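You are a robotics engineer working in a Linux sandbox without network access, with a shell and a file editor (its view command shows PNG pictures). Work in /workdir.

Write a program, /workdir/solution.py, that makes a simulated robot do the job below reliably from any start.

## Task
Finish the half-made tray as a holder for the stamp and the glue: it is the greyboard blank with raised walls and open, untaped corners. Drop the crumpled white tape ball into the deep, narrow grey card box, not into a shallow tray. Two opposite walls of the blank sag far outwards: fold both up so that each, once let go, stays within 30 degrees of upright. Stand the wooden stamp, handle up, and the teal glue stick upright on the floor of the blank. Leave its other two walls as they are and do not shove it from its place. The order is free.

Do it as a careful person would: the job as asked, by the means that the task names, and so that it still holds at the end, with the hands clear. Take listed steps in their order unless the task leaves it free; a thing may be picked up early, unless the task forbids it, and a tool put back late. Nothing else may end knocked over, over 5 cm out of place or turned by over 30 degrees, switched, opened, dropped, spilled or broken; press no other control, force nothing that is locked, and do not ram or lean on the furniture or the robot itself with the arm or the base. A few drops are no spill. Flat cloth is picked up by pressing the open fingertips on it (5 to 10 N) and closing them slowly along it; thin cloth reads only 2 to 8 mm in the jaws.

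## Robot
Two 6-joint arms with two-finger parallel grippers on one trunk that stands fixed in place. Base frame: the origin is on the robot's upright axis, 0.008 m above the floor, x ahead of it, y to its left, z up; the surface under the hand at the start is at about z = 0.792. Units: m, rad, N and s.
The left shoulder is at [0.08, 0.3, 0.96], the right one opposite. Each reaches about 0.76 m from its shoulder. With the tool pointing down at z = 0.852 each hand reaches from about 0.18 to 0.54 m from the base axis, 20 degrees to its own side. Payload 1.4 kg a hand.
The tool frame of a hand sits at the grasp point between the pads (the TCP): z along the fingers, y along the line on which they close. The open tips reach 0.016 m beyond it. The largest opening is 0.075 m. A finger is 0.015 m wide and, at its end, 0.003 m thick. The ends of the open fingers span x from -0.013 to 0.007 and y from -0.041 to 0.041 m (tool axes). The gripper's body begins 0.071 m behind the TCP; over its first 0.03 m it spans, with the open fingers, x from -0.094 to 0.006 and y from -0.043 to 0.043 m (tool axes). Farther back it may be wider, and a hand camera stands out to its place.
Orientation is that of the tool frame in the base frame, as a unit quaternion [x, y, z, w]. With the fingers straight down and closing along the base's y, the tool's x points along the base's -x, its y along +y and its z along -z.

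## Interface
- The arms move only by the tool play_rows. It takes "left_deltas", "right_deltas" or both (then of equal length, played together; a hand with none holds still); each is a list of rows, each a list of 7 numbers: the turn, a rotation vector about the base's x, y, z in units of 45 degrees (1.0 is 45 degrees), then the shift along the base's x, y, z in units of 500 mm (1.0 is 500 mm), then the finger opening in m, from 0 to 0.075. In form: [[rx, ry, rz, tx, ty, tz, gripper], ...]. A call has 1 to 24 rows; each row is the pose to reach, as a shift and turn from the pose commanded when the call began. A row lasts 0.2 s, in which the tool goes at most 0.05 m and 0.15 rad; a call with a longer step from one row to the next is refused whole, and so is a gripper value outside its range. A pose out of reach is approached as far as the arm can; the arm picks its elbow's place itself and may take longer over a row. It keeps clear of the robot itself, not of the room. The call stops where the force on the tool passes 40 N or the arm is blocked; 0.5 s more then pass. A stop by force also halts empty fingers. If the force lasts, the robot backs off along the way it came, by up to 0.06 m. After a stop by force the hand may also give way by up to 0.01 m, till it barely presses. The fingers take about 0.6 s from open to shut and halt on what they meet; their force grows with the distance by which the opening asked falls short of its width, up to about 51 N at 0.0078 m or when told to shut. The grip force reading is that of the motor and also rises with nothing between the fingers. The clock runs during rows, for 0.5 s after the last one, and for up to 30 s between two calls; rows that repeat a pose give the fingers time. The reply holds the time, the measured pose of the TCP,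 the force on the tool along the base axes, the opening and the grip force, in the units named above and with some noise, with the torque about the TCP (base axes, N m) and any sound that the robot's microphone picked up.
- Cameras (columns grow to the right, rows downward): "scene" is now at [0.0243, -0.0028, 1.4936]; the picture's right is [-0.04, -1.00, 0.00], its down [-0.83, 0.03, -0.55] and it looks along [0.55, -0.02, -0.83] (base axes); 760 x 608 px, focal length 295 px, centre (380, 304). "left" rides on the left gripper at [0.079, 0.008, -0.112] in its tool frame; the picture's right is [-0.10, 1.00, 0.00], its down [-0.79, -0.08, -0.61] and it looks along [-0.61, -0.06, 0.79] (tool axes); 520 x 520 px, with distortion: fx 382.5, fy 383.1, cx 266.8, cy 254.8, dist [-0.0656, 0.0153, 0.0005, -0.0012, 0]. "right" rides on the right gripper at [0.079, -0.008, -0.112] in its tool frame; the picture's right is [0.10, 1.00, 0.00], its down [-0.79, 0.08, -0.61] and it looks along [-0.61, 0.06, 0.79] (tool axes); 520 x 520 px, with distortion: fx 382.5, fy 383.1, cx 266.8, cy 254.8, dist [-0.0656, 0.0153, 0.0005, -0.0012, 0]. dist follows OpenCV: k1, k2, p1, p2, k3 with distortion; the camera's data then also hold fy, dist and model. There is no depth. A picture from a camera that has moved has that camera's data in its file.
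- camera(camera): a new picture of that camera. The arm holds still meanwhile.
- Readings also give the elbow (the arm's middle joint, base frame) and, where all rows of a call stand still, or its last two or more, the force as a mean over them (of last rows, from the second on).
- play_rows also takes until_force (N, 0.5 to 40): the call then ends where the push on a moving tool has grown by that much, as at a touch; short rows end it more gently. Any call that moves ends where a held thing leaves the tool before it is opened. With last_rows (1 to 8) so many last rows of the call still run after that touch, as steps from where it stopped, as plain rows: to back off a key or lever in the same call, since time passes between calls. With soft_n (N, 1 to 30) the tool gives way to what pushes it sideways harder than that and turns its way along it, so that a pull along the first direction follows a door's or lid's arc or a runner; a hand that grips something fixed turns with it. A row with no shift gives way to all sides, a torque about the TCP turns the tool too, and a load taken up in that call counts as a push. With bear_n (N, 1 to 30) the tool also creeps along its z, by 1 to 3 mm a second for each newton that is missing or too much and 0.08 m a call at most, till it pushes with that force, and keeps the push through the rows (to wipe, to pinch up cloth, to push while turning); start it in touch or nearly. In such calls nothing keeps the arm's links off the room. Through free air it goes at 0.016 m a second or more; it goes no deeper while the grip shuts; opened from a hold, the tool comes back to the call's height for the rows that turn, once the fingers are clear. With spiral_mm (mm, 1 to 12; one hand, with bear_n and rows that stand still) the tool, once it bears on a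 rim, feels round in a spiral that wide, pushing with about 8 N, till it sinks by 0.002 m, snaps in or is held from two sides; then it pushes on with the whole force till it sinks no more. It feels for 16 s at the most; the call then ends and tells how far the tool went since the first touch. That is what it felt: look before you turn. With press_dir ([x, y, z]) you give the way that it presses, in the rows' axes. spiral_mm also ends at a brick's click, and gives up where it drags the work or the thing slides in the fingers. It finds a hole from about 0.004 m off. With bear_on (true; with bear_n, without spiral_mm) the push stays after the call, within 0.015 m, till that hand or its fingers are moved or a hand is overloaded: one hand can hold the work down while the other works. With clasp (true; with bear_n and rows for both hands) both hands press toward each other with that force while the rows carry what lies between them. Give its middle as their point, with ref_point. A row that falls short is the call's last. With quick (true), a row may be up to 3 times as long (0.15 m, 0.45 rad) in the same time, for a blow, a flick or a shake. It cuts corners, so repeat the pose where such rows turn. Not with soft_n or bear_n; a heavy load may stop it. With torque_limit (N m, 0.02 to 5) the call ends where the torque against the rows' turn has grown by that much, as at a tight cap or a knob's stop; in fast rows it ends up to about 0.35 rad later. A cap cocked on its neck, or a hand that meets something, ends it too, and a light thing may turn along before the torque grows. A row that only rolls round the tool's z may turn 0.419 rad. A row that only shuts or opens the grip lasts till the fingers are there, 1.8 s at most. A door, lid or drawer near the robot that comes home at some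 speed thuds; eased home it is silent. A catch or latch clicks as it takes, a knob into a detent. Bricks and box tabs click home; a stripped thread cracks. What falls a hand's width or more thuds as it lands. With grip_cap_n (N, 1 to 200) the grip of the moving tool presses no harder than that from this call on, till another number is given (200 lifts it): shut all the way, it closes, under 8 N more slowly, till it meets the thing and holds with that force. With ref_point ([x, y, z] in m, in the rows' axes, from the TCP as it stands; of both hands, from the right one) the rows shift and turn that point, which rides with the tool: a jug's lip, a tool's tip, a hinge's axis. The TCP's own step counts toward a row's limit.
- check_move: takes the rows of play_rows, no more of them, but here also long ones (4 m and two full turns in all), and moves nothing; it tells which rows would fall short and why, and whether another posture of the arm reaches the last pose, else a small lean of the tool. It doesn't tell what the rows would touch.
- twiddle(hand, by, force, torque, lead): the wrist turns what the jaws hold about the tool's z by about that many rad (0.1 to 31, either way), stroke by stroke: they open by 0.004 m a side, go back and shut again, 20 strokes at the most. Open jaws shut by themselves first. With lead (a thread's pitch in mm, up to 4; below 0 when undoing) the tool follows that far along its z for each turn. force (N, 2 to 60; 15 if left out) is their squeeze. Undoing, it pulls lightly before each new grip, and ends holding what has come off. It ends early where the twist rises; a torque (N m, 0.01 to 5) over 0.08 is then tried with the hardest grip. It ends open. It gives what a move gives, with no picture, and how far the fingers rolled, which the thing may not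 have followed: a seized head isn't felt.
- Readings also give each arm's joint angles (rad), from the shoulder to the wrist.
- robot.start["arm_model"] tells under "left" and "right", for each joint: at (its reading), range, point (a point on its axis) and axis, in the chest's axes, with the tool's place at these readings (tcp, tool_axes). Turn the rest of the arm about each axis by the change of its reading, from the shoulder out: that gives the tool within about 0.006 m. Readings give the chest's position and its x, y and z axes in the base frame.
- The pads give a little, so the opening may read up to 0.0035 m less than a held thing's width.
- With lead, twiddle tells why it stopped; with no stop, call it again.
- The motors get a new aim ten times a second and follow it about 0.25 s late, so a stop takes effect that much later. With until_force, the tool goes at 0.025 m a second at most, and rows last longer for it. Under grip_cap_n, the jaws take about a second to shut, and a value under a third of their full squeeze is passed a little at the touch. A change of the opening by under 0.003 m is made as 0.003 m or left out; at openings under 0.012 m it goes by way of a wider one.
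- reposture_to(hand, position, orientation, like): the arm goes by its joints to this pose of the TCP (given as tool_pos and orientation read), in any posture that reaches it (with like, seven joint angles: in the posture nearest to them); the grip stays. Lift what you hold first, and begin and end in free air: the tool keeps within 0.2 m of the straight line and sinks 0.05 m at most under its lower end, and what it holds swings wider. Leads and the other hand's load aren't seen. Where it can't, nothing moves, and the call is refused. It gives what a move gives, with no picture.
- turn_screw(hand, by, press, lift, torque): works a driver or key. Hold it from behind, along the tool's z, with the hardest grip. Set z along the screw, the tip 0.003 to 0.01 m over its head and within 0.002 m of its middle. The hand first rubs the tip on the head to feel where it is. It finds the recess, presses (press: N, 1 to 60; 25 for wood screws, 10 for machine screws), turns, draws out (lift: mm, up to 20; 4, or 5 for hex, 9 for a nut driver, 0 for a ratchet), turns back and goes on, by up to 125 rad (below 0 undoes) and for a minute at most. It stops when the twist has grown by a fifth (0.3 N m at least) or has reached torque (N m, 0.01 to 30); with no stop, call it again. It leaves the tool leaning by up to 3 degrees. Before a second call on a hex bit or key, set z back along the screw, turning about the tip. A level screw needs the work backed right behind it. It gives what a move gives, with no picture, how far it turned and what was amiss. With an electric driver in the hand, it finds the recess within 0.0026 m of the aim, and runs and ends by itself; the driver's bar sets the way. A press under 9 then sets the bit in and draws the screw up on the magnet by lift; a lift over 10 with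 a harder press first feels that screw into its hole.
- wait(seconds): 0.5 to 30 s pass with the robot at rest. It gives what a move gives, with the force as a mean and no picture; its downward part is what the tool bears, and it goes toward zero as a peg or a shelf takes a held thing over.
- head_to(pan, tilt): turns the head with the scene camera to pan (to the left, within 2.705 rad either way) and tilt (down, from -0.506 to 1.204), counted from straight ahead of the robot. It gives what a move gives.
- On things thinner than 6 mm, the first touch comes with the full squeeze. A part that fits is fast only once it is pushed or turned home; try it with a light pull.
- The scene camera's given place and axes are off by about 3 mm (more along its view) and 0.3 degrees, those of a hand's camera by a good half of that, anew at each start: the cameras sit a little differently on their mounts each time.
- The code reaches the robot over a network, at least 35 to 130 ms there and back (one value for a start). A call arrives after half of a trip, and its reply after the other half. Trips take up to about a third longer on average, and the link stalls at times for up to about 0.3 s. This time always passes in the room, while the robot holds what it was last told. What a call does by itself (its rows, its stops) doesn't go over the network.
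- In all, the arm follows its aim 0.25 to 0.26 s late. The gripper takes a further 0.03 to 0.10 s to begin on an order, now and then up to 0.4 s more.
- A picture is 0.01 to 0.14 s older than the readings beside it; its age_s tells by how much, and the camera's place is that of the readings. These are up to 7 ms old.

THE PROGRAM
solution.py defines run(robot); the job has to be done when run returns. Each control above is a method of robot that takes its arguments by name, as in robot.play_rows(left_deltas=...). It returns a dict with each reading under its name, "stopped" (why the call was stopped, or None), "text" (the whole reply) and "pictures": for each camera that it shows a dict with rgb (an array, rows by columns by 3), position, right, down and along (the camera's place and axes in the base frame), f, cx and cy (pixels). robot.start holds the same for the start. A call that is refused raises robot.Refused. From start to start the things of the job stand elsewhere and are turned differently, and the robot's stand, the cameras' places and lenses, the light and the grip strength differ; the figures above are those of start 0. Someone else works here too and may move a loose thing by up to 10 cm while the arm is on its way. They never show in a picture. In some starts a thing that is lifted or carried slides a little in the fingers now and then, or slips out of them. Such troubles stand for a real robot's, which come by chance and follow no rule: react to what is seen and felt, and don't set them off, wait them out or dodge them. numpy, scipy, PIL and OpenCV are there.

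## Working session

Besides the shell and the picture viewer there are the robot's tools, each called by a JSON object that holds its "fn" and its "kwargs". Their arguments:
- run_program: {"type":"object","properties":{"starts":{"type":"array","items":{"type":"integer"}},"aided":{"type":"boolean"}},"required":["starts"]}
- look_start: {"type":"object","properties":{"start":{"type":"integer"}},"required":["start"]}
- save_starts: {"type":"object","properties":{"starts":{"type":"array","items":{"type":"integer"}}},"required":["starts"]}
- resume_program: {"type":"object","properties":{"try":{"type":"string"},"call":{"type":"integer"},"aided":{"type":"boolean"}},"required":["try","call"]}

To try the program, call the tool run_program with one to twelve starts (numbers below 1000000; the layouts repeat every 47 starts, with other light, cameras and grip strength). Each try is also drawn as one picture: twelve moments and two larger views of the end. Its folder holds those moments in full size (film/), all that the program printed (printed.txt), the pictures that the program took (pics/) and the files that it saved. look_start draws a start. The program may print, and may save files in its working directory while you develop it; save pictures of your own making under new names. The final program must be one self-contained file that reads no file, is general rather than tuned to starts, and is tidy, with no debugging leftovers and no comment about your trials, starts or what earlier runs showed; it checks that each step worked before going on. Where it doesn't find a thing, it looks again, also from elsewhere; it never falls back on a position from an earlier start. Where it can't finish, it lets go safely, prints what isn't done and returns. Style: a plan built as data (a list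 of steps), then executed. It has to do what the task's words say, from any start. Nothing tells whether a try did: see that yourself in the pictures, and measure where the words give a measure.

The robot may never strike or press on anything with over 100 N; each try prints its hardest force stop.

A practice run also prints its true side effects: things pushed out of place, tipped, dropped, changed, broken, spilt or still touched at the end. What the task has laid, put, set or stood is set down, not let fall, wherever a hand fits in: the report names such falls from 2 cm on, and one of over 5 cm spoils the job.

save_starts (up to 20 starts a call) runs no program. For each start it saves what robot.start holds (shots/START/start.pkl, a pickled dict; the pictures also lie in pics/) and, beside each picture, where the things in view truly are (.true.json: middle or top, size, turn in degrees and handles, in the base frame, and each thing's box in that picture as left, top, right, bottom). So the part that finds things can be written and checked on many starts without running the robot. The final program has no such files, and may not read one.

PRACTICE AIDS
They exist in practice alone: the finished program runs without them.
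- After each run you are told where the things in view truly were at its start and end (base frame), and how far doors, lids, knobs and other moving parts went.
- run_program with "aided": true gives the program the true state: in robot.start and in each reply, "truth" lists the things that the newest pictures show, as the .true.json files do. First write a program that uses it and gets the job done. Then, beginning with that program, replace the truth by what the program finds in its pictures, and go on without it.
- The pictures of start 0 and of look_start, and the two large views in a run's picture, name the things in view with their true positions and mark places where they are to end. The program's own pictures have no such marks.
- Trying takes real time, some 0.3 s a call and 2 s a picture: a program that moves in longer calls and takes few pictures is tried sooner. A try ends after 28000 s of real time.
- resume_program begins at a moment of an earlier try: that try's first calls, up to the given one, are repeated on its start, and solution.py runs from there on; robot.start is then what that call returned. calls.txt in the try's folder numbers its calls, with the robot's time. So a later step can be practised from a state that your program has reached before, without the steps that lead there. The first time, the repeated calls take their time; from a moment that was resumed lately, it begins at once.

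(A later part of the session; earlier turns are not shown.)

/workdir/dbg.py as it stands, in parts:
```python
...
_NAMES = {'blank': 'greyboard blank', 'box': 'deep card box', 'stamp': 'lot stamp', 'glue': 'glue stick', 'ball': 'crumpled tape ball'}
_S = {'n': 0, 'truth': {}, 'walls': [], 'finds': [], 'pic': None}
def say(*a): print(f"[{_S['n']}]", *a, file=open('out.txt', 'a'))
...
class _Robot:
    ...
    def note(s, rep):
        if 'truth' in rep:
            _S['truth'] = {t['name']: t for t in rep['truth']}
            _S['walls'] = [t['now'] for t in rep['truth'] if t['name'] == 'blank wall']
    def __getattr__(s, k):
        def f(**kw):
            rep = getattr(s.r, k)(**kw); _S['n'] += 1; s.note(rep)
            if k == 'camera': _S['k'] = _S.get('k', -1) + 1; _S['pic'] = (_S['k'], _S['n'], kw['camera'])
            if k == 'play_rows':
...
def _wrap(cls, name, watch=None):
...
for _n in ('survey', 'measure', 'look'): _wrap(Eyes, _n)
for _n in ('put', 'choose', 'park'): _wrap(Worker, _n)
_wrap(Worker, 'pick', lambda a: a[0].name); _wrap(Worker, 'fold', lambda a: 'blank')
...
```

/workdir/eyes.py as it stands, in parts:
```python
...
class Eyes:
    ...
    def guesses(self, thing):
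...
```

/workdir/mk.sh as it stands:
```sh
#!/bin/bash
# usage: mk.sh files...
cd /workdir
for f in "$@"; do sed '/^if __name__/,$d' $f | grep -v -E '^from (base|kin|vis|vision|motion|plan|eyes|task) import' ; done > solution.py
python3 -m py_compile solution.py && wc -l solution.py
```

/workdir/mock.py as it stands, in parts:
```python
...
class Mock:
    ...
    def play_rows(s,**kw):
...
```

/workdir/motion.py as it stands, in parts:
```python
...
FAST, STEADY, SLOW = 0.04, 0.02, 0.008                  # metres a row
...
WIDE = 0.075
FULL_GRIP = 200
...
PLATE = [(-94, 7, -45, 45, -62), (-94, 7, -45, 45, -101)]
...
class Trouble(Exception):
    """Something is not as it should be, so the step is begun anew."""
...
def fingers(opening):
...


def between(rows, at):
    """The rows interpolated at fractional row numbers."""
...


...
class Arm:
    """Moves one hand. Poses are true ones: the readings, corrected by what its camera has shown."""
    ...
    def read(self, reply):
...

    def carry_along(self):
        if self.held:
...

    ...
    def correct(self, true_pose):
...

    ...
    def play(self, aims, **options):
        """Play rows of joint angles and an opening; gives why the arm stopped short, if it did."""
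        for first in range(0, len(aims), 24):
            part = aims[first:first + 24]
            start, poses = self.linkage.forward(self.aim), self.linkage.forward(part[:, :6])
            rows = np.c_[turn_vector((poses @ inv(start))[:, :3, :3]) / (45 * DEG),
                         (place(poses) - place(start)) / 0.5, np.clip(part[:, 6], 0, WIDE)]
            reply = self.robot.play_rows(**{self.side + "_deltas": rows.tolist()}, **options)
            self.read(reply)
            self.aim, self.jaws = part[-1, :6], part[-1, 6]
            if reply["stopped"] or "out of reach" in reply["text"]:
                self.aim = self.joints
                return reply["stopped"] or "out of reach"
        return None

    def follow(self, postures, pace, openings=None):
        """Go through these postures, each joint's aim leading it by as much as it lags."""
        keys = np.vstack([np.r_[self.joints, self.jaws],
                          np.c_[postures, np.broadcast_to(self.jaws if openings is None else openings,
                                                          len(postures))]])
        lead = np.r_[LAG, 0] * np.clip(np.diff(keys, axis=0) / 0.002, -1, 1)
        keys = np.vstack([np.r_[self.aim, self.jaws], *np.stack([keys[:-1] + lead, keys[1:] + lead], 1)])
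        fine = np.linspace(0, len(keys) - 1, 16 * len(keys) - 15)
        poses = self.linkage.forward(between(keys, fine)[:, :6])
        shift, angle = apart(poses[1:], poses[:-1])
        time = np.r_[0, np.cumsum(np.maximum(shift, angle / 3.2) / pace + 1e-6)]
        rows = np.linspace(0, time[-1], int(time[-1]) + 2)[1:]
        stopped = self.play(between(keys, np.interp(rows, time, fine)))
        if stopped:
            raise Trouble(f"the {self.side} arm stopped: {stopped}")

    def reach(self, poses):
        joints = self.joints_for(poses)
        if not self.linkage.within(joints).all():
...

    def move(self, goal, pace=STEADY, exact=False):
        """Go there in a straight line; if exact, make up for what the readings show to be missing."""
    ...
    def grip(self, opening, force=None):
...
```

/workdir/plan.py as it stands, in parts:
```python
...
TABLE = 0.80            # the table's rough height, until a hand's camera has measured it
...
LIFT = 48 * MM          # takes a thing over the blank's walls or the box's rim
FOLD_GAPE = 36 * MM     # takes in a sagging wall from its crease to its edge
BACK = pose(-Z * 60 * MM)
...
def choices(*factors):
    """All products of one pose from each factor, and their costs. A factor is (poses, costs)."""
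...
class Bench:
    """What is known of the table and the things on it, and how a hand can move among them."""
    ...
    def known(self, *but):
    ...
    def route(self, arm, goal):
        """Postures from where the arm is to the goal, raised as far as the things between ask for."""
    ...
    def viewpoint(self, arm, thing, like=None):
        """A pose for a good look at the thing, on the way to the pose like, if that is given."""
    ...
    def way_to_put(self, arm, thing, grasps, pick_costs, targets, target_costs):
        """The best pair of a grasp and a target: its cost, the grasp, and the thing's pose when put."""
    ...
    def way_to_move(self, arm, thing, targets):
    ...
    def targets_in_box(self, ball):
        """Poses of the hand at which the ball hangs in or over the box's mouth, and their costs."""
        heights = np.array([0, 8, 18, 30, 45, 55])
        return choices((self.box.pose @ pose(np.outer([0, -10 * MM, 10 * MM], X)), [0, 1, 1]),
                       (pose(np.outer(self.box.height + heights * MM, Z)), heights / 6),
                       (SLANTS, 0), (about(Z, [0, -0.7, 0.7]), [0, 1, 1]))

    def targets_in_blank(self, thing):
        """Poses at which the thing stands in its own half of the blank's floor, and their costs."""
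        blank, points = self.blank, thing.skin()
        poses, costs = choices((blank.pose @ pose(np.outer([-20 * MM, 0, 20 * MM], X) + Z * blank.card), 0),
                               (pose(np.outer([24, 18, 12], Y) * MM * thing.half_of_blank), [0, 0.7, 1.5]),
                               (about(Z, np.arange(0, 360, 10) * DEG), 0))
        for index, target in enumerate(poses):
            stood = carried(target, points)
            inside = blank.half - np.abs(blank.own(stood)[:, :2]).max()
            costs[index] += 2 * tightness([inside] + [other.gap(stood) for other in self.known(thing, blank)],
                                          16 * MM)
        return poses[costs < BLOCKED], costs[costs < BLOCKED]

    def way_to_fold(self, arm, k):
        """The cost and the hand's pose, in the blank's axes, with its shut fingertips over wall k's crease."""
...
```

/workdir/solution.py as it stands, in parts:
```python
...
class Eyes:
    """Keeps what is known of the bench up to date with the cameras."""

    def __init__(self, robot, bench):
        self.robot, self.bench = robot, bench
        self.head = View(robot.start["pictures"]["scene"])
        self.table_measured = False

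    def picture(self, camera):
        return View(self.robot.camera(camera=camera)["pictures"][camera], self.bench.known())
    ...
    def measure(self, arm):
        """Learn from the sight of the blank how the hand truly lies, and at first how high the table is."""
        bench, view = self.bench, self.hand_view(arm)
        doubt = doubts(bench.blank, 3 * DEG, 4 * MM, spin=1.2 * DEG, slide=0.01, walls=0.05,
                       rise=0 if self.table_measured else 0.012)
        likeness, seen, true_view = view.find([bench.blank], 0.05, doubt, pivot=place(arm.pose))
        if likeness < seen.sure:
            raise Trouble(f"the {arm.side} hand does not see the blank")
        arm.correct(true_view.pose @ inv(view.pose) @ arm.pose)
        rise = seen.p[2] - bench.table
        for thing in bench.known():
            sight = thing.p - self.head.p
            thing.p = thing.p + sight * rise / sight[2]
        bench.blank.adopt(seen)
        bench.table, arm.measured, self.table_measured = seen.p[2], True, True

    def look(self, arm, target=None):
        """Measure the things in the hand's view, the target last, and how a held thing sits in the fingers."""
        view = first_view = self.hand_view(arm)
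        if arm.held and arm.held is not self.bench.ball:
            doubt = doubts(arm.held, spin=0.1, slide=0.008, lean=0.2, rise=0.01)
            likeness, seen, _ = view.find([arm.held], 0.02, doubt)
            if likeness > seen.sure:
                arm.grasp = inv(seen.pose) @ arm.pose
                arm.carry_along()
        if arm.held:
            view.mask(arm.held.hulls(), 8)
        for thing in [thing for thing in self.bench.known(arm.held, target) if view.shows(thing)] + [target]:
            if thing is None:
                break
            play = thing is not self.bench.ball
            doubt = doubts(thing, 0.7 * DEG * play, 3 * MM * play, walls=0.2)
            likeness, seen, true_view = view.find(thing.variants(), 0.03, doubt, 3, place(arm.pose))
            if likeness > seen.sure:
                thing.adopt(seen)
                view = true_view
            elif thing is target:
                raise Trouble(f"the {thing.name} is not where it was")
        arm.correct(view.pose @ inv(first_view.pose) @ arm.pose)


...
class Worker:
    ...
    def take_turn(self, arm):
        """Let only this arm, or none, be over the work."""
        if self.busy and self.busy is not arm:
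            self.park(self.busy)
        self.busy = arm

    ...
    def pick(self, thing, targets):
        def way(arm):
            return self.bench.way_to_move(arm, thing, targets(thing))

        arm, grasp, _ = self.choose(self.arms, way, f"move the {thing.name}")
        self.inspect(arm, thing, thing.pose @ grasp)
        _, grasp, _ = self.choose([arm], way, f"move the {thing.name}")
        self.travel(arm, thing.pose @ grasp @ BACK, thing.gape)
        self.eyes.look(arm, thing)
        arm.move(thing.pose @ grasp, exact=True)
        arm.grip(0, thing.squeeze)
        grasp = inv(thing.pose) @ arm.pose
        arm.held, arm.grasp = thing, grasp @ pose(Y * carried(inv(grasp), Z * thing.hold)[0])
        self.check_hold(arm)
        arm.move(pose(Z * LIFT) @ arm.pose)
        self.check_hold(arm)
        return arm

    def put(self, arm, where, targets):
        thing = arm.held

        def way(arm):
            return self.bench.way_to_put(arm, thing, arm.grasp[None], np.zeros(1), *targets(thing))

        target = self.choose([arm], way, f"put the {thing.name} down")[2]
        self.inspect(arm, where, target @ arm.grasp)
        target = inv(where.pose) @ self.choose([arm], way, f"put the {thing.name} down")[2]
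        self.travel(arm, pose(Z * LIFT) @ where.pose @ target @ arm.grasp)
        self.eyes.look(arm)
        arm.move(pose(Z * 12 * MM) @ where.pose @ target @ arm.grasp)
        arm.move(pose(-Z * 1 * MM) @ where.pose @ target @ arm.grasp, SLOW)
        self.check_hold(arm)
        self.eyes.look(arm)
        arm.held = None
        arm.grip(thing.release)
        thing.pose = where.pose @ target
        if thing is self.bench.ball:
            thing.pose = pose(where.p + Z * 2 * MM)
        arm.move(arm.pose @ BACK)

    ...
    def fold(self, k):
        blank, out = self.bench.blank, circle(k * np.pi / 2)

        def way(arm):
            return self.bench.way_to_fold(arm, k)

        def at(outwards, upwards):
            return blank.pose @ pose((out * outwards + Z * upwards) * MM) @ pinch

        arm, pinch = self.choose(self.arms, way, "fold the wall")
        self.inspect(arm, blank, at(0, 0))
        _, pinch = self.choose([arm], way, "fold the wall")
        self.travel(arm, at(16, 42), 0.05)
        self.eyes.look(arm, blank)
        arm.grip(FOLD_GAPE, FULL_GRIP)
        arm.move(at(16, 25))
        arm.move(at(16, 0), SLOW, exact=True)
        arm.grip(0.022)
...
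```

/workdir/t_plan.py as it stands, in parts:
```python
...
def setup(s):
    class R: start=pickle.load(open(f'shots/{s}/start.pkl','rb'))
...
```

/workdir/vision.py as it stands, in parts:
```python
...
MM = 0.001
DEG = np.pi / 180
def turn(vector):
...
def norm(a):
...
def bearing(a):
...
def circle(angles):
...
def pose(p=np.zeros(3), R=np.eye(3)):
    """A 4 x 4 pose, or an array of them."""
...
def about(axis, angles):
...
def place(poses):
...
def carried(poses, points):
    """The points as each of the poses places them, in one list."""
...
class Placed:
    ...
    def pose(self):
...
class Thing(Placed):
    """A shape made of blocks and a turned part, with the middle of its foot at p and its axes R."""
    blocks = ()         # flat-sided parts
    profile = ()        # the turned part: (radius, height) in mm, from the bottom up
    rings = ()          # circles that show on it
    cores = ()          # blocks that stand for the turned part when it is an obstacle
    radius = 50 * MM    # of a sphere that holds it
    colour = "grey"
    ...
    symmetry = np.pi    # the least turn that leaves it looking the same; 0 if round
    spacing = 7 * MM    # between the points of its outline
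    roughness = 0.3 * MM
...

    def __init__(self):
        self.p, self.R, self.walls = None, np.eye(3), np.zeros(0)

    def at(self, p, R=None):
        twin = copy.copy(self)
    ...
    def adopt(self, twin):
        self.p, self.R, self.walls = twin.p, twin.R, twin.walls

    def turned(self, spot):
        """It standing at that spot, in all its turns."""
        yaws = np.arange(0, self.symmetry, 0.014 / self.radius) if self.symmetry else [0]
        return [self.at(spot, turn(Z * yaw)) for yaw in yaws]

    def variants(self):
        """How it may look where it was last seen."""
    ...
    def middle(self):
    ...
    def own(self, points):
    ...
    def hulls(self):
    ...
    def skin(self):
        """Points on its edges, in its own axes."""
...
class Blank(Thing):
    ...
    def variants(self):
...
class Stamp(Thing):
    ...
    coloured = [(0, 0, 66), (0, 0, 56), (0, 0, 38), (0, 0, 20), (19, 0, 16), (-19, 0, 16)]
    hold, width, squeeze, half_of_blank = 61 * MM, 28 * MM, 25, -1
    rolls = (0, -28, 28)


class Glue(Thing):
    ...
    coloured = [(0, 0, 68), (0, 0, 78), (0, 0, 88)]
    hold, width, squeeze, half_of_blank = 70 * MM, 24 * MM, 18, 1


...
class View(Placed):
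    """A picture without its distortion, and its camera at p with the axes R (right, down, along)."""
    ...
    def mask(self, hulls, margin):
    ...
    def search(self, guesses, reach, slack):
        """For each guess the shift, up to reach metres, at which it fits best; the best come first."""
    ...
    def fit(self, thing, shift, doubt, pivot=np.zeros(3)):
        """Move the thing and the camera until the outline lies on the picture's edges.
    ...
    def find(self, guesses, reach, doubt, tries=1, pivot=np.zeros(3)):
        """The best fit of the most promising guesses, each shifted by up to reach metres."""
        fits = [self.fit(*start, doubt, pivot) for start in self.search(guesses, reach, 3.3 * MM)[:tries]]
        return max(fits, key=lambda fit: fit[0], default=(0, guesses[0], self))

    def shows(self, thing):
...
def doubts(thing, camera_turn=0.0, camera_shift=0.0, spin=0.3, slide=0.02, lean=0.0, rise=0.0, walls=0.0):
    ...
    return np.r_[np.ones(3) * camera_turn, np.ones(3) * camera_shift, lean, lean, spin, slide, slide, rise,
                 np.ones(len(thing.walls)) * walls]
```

View /workdir/start0/pics/000_scene.png

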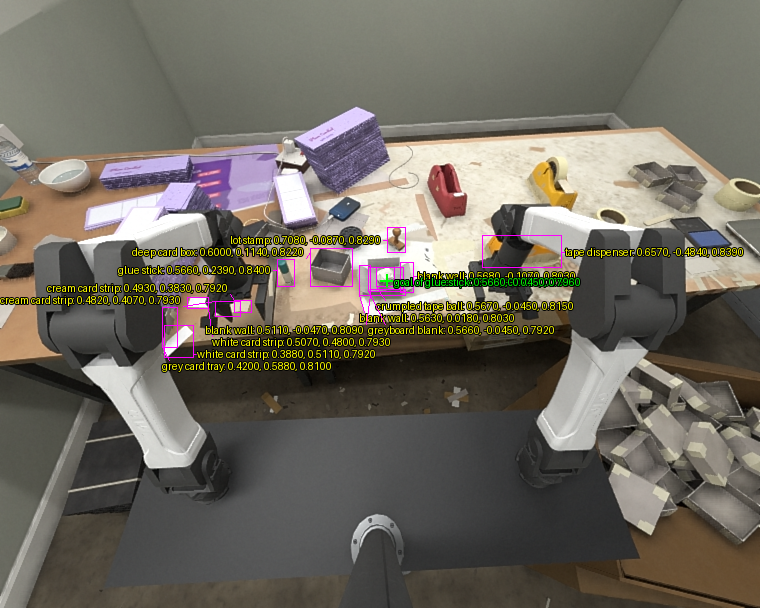

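```bash
cd /workdir && python3 - <<'E'
import re
s=open('vision.py').read()
s=s.replace('''        self.p, self.R, self.walls = None, np.eye(3), np.zeros(0)

    def at(''','''        self.p, self.R, self.walls, self.seen = None, np.eye(3), np.zeros(0), False

    def at(''')
s=s.replace('''        self.p, self.R, self.walls = twin.p, twin.R, twin.walls

    def turned(self, spot):
        """It standing at that spot, in all its turns."""
        yaws = np.arange(0, self.symmetry, 0.014 / self.radius) if self.symmetry else [0]
        return [self.at(spot, turn(Z * yaw)) for yaw in yaws]
''','''        self.p, self.R, self.walls, self.seen = twin.p, twin.R, twin.walls, True

    def resting(self, spot):
        """It in all the ways in which it can stand or lie at that spot."""
        step = 0.014 / self.radius
        yaws = bearing(spot) + np.arange(0, self.symmetry + 1e-6, step) - self.symmetry / 2
        ways = [self.at(spot, turn(Z * yaw)) for yaw in yaws]
        for (tip, height), yaw in itertools.product(self.falls, np.arange(0, 2 * np.pi, step)):
            axes = turn(Z * yaw) @ turn(tip * DEG)
            ways.append(self.at(spot + Z * height * MM - axes[:, 2] * self.height / 2, axes))
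        return ways
''')
s=s.replace('''    spacing = 7 * MM    # between''','''    falls = ()          # how it lies when tipped over: its turn in degrees, its middle's height in mm
    spacing = 7 * MM    # between''')
s=s.replace('''    hold, width, squeeze, half_of_blank = 61 * MM, 28 * MM, 25, -1
''','''    falls = [(X * 90, 14), (Y * 107, 20.5)]
    hold, width, squeeze = 61 * MM, 28 * MM, 25
''')
s=s.replace('''    hold, width, squeeze, half_of_blank = 70 * MM, 24 * MM, 18, 1
''','''    falls = [(X * 90, 12)]
    hold, width, squeeze = 70 * MM, 24 * MM, 18
''')
s=s.replace('''        """The best fit of the most promising guesses, each shifted by up to reach metres."""
        fits = [self.fit(*start, doubt, pivot) for start in self.search(guesses, reach, 3.3 * MM)[:tries]]
        return max(fits, key=lambda fit: fit[0], default=(0, guesses[0], self))
''','''        """The best fit of the first guess and of the most promising ones, shifted by up to reach metres."""
        starts = [(guesses[0], 0)] + self.search(guesses, reach, 3.3 * MM)[:tries]
        return max((self.fit(*start, doubt, pivot) for start in starts), key=lambda fit: fit[0])
''')
s=s.replace('''                 np.ones(len(thing.walls)) * walls]''','''                 [walls if k in thing.sagging else walls / 8 for k in range(len(thing.walls))]]''')
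open('vision.py','w').write(s)

s=open('motion.py').read()
s=s.replace('''            reply = self.robot.play_rows(**{self.side + "_deltas": rows.tolist()}, **options)
''','''            try:
                reply = self.robot.play_rows(**{self.side + "_deltas": rows.tolist()}, **options)
            except self.robot.Refused as refusal:
                return str(refusal)
''')
open('motion.py','w').write(s)

s=open('plan.py').read()
s=s.replace('''        """Poses at which the thing stands in its own half of the blank's floor, and their costs."""
        blank, points = self.blank, thing.skin()
        poses, costs = choices((blank.pose @ pose(np.outer([-20 * MM, 0, 20 * MM], X) + Z * blank.card), 0),
                               (pose(np.outer([24, 18, 12], Y) * MM * thing.half_of_blank), [0, 0.7, 1.5]),
''','''        """Poses at which the thing stands on the blank's floor, best in its own half, and their costs."""
        blank, points = self.blank, thing.skin()
        half = np.sign(sum((thing.p - other.p) @ blank.R[:, 1] for other in self.known(blank, self.box, self.ball)))
        poses, costs = choices((blank.pose @ pose(np.outer([-22 * MM, 0, 22 * MM], X) + Z * blank.card), 0),
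                               (pose(np.outer([24, 18, 12, -24], Y) * MM * half), [0, 0.7, 1.5, 8]),
''')
s=s.replace("heights = np.array([0, 8, 18, 30, 45, 55])","heights = np.array([8, 18, 30, 45, 55])")
open('plan.py','w').write(s)
E
cat t_lay.py | head -30; OMP_NUM_THREADS=1 python3 - <<'E'
from t_plan import *
np.set_printoptions(precision=0,suppress=True)
for s in (9,39,46,17,19,1,27,42,14,37):
    b,arms=setup(s)
    print(s,*[f"{t.name} {t.p[:2]/MM} y{bearing(t.R[:,0])/DEG:.0f}" for t in b.known(b.ball)], '| glue in blank', b.blank.own(b.glue.p)[:2]/MM)
E
```

```text
from t_plan import *
from sheet import sheet
ims=[]
for s in map(int,sys.argv[1:]):
    b,arms=setup(s);o=f'{s:2d} yaw {bearing(b.blank.R[:,0])/DEG:+.0f}'
    for th in b.things[:4]:
        o+=f' | {th.name} L{norm((th.p-arms[0].linkage.origin)[:2]):.3f} R{norm((th.p-arms[1].linkage.origin)[:2]):.3f} '+str((b.blank.own(th.p)[:2]/MM).round())
    print(o)
    pic=pickle.load(open(f'shots/{s}/start.pkl','rb'))['pictures']['scene'];u=View(pic).project(b.blank.p+[0,.05,0])
    im=cv2.resize(cv2.getRectSubPix(pic['rgb'][:,:,::-1].copy(),(240,130),tuple(u)),None,fx=1.7,fy=1.7,interpolation=cv2.INTER_CUBIC);cv2.putText(im,str(s),(5,20),0,.7,(0,0,255),2);ims.append(im)
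sheet(ims,4)
9 blank [551. -80.] y-4 box [600. 135.] y89 stamp [ 673. -114.] y-14 glue [530.  30.] y97 | glue in blank [-29. 108.]
39 blank [640.  26.] y3 box [662. 243.] y98 stamp [ 680. -155.] y-66 glue [574. 109.] y-151 | glue in blank [-62.  86.]
46 blank [ 620. -125.] y-6 box [732.  73.] y94 stamp [ 694. -316.] y120 glue [606.  72.] y-106 | glue in blank [-35. 194.]
17 blank [607. -80.] y0 box [640. 189.] y-151 stamp [ 761. -126.] y77 glue [585.  32.] y-28 | glue in blank [-22. 112.]
19 blank [ 603. -141.] y-9 box [674. 114.] y175 stamp [ 649. -298.] y37 glue [622.  45.] y-54 | glue in blank [-10. 187.]
1 blank [611. -89.] y-6 box [648. 157.] y157 stamp [ 579. -226.] y176 glue [636.  66.] y121 | glue in blank [  9. 157.]
27 blank [ 608. -105.] y-6 box [652. 169.] y147 stamp [ 685. -134.] y-113 glue [608.  75.] y-42 | glue in blank [-19. 179.]
42 blank [ 599. -125.] y-6 box [644. 165.] y-2 stamp [ 571. -235.] y-43 glue [598.  68.] y-91 | glue in blank [-21. 192.]
14 blank [ 384. -461.] y-43 box [ 482. -310.] y-153 glue [ 516. -221.] y-132 | glue in blank [-67. 266.]
37 blank [ 386. -390.] y-41 box [ 597. -297.] y-129 stamp [ 363. -610.] y-18 glue [ 608. -208.] y-38 | glue in blank [ 48. 283.]
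```

```bash
cd /workdir && cat > eyes.py <<'E'
from plan import *


# ------------------------------------------------------------------ looking

class Eyes:
    """Keeps what is known of the bench up to date with the cameras."""

    def __init__(self, robot, bench):
        self.robot, self.bench = robot, bench
        self.head = View(robot.start["pictures"]["scene"])
        self.work = self.head.p + self.head.R[:, 2] * (TABLE - self.head.p[2]) / self.head.R[2, 2]
        self.head_error = None      # against the hands' cameras, once one of them has looked

    def picture(self, camera):
        return View(self.robot.camera(camera=camera)["pictures"][camera], self.bench.known())

    def seek(self, view, thing, around, radius):
        """The best fit of the thing anywhere on the table near that point, however it rests."""
        step = 0.14 * norm(around - view.p)
        steps = (np.arange(-8, 8) + 0.5) * step
        spots = np.array([(around[0] + x, around[1] + y, self.bench.table) for x in steps for y in steps
                          if np.hypot(x, y) < radius])
        spots = spots[np.abs(norm(spots[:, :2]) - 0.62) < 0.28]
        guesses = [guess for spot in spots for guess in thing.resting(spot)] or [thing]
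        return view.find(guesses, 0.6 * step, doubts(thing, slide=0.1), 12)

    def survey(self):
        """Look for all things with the head camera: where they were, else around there."""
        bench, view = self.bench, self.picture("scene")
        if self.head_error is not None:
            view.p = view.p - self.head_error
        for thing in bench.things:
            view.others, thing.seen = bench.known(), False
            if thing is bench.ball and thing.p is None:
                thing.p = bench.blank.p
            if thing.p is None:
                likeness, seen, _ = self.seek(view, thing, self.work, 0.5)
            else:
                likeness, seen, _ = view.find(thing.variants(), 0.025, doubts(thing, spin=0.05), 2)
                if likeness < Thing.sure + 0.1:
                    rival, elsewhere, _ = self.seek(view, thing, thing.p, 0.3)
                    if rival > max(likeness + 0.1, Thing.sure):
                        likeness, seen = rival, elsewhere
            if likeness > Thing.sure:
                thing.adopt(seen)

    def hand_view(self, arm):
        view = self.picture(arm.side)
        view.pose = arm.pose @ inv(arm.reading) @ view.pose
        view.mask([carried(arm.pose, solid) for solid in (*fingers(arm.opening), *skin(PLATE))], 6)
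        return view

    def measure(self, arm):
        """Learn from the sight of the blank how the hand truly lies, and at first how high the table is."""
        bench, view = self.bench, self.hand_view(arm)
        doubt = doubts(bench.blank, 3 * DEG, 4 * MM, spin=1.2 * DEG, slide=0.01, walls=0.2,
                       rise=0.012 if self.head_error is None else 0)
        likeness, seen, true_view = view.find([bench.blank], 0.05, doubt, pivot=place(arm.pose))
        if likeness < seen.sure:
            raise Trouble(f"the {arm.side} hand does not see the blank")
        arm.correct(true_view.pose @ inv(view.pose) @ arm.pose)
        arm.measured = True
        if self.head_error is None:
            for thing in bench.known():
                sight = thing.middle - self.head.p
                thing.p = thing.p + sight * (seen.p[2] - bench.table) / sight[2]
            bench.table, self.head_error = seen.p[2], bench.blank.p - seen.p
            for thing in bench.known():
                thing.p = thing.p - self.head_error
        bench.blank.adopt(seen)

    def look(self, arm, target=None, close=False):
        """Measure how a held thing sits in the fingers, and the things in the hand's view, the target first."""
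        view = first_view = self.hand_view(arm)
        if arm.held and arm.held is not self.bench.ball:
            doubt = doubts(arm.held, spin=0.1, slide=0.008, lean=0.2, rise=0.01)
            likeness, seen, _ = view.find([arm.held], 0.025, doubt)
            if likeness > seen.sure:
                arm.grasp = inv(seen.pose) @ arm.pose
                arm.carry_along()
        if arm.held:
            view.mask(arm.held.hulls(), 8)
        for thing in sorted(self.bench.known(arm.held), key=lambda thing: thing is not target):
            if thing is not target and (thing.roughness > MM or not view.shows(thing)):
                continue
            play = thing.roughness < MM
            doubt = doubts(thing, 0.7 * DEG * play, 3 * MM * play, walls=0.2)
            wide = thing is target and not close
            likeness, seen, true_view = view.find(thing.variants() if wide else [thing], 0.025 if wide else 0.01,
                                                  doubt, 3, place(arm.pose))
            if wide and likeness < thing.sure + 0.1:
                rival, elsewhere, _ = self.seek(view, thing, thing.p, 0.13)
                if rival > max(likeness + 0.1, Thing.sure):
                    likeness, seen, true_view = rival, elsewhere, view
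            if likeness > thing.sure and (play or wide):
                thing.adopt(seen)
                view = true_view
            elif thing is target and likeness < thing.sure * (0.6 if close else 1):
                thing.seen = False
                raise Trouble(f"the {thing.name} is not where it was")
        arm.correct(view.pose @ inv(first_view.pose) @ arm.pose)
E
cat > task.py <<'E'
from eyes import *


# ------------------------------------------------------------------ working

UPRIGHT = 64 * DEG      # a wall at this angle is safely within 30 degrees of upright


class Worker:
    """The skills that the plan's steps call on, and the checks that tell whether a step is done."""

    def __init__(self, robot):
        self.robot, self.bench = robot, Bench()
        self.eyes = Eyes(robot, self.bench)
        self.arms = [Arm(robot, "left"), Arm(robot, "right")]
        self.busy = None

    def begin(self):
        for arm in self.arms:
            arm.follow([arm.joints + [0, -0.2, 0, 0, 0, 0]], STEADY)
            self.park(arm)
        self.eyes.survey()

    def park(self, arm):
        yaw = bearing(self.eyes.work - arm.linkage.origin) + np.sign(arm.linkage.origin[1]) * 85 * DEG
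        arm.follow(self.bench.route(arm, [yaw, -0.25, 1.75, 1.25, 0, 0]), FAST)

    def take_turn(self, arm):
        """Let only this arm, or none, be over the work."""
        if self.busy and self.busy is not arm:
            self.park(self.busy)
        self.busy = arm

    def travel(self, arm, goal, opening=None):
        self.take_turn(arm)
        arm.follow(self.bench.route(arm, arm.reach(goal)), 0.03 if arm.held else FAST, opening)

    def inspect(self, arm, thing, like=None):
        """Bring the hand to where it sees the thing well, and look; follow the thing if it has been moved."""
        if not arm.measured:
            self.travel(arm, self.bench.viewpoint(arm, self.bench.blank), WIDE)
            self.eyes.measure(arm)
        for _ in range(2):
            expected = thing.p
            self.travel(arm, self.bench.viewpoint(arm, thing, like), None if arm.held else WIDE)
            self.eyes.look(arm, thing)
            if norm(thing.p - expected) < 0.025:
                break

    def choose(self, arms, way, what):
        ways = [way(arm) for arm in arms]
        best = np.argmin([found[0] for found in ways])
        if ways[best][1] is None:
            raise Trouble(f"there is no way to {what}")
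        return arms[best], *ways[best][1:]

    def pick(self, thing, targets):
        def way(arm):
            return self.bench.way_to_move(arm, thing, targets(thing))

        arm, grasp, _ = self.choose(self.arms, way, f"move the {thing.name}")
        self.inspect(arm, thing, thing.pose @ grasp)
        _, grasp, _ = self.choose([arm], way, f"move the {thing.name}")
        self.travel(arm, thing.pose @ grasp @ BACK, thing.gape)
        self.eyes.look(arm, thing, close=True)
        arm.move(thing.pose @ grasp, exact=True)
        arm.take(thing)
        arm.move(pose(Z * LIFT) @ arm.pose)
        return arm

    def put(self, arm, where, targets):
        thing = arm.held

        def way(arm):
            return self.bench.way_to_put(arm, thing, arm.grasp[None], np.zeros(1), *targets(thing))

        target = self.choose([arm], way, f"put the {thing.name} down")[2]
        self.inspect(arm, where, target @ arm.grasp)
        self.set_down(arm, self.choose([arm], way, f"put the {thing.name} down")[2])

    def set_down(self, arm, target):
        thing = arm.held
        self.travel(arm, pose(Z * LIFT) @ target @ arm.grasp)
        self.eyes.look(arm)
        arm.move(pose(Z * 12 * MM) @ target @ arm.grasp)
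        for _ in range(3):
            arm.move(pose(-Z * 2 * MM) @ target @ arm.grasp, SLOW)
            self.eyes.look(arm)
            if thing.p[2] - place(target)[2] < 4 * MM and thing.R[:, 2] @ target[:3, 2] > np.cos(6 * DEG):
                break
        arm.let_go()
        thing.pose = target
        if thing is self.bench.ball:
            thing.pose = pose(np.r_[thing.p[:2], self.bench.table])
        arm.move(arm.pose @ BACK)

    def recover(self):
        """After a trouble: put back what the hand still holds, and get the hand away from the things."""
        arm = self.busy
        if arm and arm.held:
            self.set_down(arm, arm.held.came_from)
        elif arm and place(arm.pose)[2] < self.bench.table + 0.1:
            arm.grip(max(arm.opening, FOLD_GAPE))
            arm.move(arm.pose @ BACK)

    def attempt(self, skill, *arguments):
        """Try the skill; then clear the hands away and see what has come of it."""
        try:
            skill(*arguments)
        except Trouble as trouble:
            print(f"Trouble: {trouble}.")
            self.recover()
        self.take_turn(None)
        self.eyes.survey()

    def bin_ball(self, name):
        bench = self.bench
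        self.put(self.pick(bench.ball, bench.targets_in_box), bench.box, bench.targets_in_box)

    def binned(self, name):
        ball, box = self.bench.ball, self.bench.box
        return ball.seen and box.seen and norm(ball.p - box.p) < 0.04

    def stand(self, name):
        bench = self.bench
        thing = getattr(bench, name)
        arm = self.pick(thing, bench.targets_in_blank)
        self.put(arm, bench.blank, bench.targets_in_blank)
        self.inspect(arm, thing, arm.pose)

    def standing(self, name):
        thing, blank = getattr(self.bench, name), self.bench.blank
        return thing.seen and thing.lean < 8 * DEG and np.abs(blank.own(thing.p)).max() < blank.half - 10 * MM

    def fold(self, k):
        blank, out = self.bench.blank, circle(k * np.pi / 2)

        def way(arm):
            return self.bench.way_to_fold(arm, k)

        def at(outwards, upwards):
            return blank.pose @ pose((out * outwards + Z * upwards) * MM) @ pinch

        arm, pinch = self.choose(self.arms, way, "fold the wall")
        self.inspect(arm, blank, at(0, 0))
        _, pinch = self.choose([arm], way, "fold the wall")
        self.travel(arm, at(16, 42), 0.05)
        self.eyes.look(arm, blank, close=True)
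        arm.grip(FOLD_GAPE, FULL_GRIP)
        arm.move(at(16, 25))
        arm.move(at(16, 0), SLOW, exact=True)
        arm.grip(0.022)
        keys = np.array([(15, 2, 16), (12.4, 4, 11), (8, 6, 6), (6, 7, 0)])
        arm.follow([arm.reach(at(o, u)) for o, u, _ in keys], SLOW, keys[:, 2] * MM)
        arm.grip(0)
        arm.move(at(6, 12), SLOW)
        arm.follow([arm.reach(at(6, 12))] * 2, STEADY, [0.016, 0.028])
        arm.move(at(6, 48))
        blank.walls = np.where(np.arange(4) == k, 75 * DEG, blank.walls)
        self.inspect(arm, blank, arm.pose)

    def folded(self, k):
        return self.bench.blank.seen and self.bench.blank.walls[k] > UPRIGHT


# Each step: what is to be so, the check for it, the skill that makes it so, and what both are about.
PLAN = [
    ("the tape ball is in the deep box", Worker.binned, Worker.bin_ball, "ball"),
    ("the blank's right wall stays up", Worker.folded, Worker.fold, 3),
    ("the blank's left wall stays up", Worker.folded, Worker.fold, 1),
    ("the stamp stands in the blank", Worker.standing, Worker.stand, "stamp"),
    ("the glue stick stands in the blank", Worker.standing, Worker.stand, "glue"),
]


def run(robot):
    worker = Worker(robot)
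    worker.begin()
    for _, done, skill, subject in PLAN * 1:
        for _ in range(3):
            if not done(worker, subject):
                worker.attempt(getattr(worker, skill.__name__), subject)
    for aim, done, _, subject in PLAN:
        print("Done:" if done(worker, subject) else "NOT done:", aim)
E
python3 - <<'E'
s=open('/workdir/motion.py').read()
s=s.replace('''        stopped = self.play(between(keys, np.interp(rows, time, fine)))
        if stopped:
''','''        stopped = self.play(between(keys, np.interp(rows, time, fine)))
        if stopped and self.held:
            self.grip(0)
        self.check_hold()
        if stopped:
''')
s+='''
    def check_hold(self):
        if self.held and self.opening < 7 * MM:
            thing, self.held = self.held, None
            thing.pose, thing.seen = pose(np.r_[thing.middle[:2], place(thing.came_from)[2]]), False
            raise Trouble(f"the {thing.name} is not in the fingers")

    def take(self, thing):
        self.grip(0, thing.squeeze)
        thing.came_from, grasp = thing.pose, inv(thing.pose) @ self.pose
        self.held, self.grasp = thing, grasp @ pose(Y * carried(inv(grasp), Z * thing.hold)[0])
        self.check_hold()

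    def let_go(self):
        thing, self.held = self.held, None
        self.grip(thing.release)
'''
open('/workdir/motion.py','w').write(s)
s=open('/workdir/dbg.py').read()
s=s.replace('''        if 'truth' in rep:
            _S['truth'] = {t['name']: t for t in rep['truth']}
''','''        if 'truth' in rep:
            for t in rep['truth']:
                o = _S['truth'].get(t['name'])
                if t['name'] in _NAMES.values() and o and t['name'] != _NAMES.get(_S.get('holding')) and norm(np.array(o['centre']) - t['centre']) > 0.006:
                    say('MOVED', t['name'], (np.array(t['centre']) - o['centre']) / MM, 'yaw', t['yaw'] - o['yaw'], 'tilt', t['tilt'])
                _S['truth'][t['name']] = t
''')
s=s.replace("for _n in ('put', 'choose', 'park'): _wrap(Worker, _n)","""for _n in ('put', 'choose', 'recover', 'set_down'): _wrap(Worker, _n)
_carry = Arm.play
def _dplay(self, *a, **k):
    _S['holding'] = self.held and self.held.name; return _carry(self, *a, **k)
Arm.play = _dplay""")
open('/workdir/dbg.py','w').write(s)
E
cat > sm.sh <<'E'
#!/bin/bash
# summary of runs: sm.sh 014
for d in /workdir/runs/$1_start*; do echo "== $(basename $d) $(grep -c . $d/calls.txt) calls; $(grep -h 'cpu' $d/out.txt | cut -c1-16)"; grep -h -E 'MOVED|TROUBLE|Error|recover' $d/out.txt | cut -c1-150; grep -h 'NOT' $d/printed.txt; done
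E
chmod +x sm.sh; ./mk.sh vision.py motion.py plan.py eyes.py task.py dbg.py && OMP_NUM_THREADS=1 python3 mock.py 0 2 2>&1 | tail -14
```

```text
1245 solution.py
Done: the tape ball is in the deep box
Done: the blank's right wall stays up
Done: the blank's left wall stays up
Done: the stamp stands in the blank
Done: the glue stick stands in the blank
0 calls 80 rows 396 {'table': 40, 'blank': 13, 'box': 23, 'stamp': 16, 'glue': 26, 'ball': 27} 6
Done: the tape ball is in the deep box
Done: the blank's right wall stays up
Done: the blank's left wall stays up
Done: the stamp stands in the blank
Done: the glue stick stands in the blank
2 calls 80 rows 417 {'table': 40, 'blank': 15, 'box': 18, 'stamp': 20, 'glue': 26, 'ball': 24} 6
```

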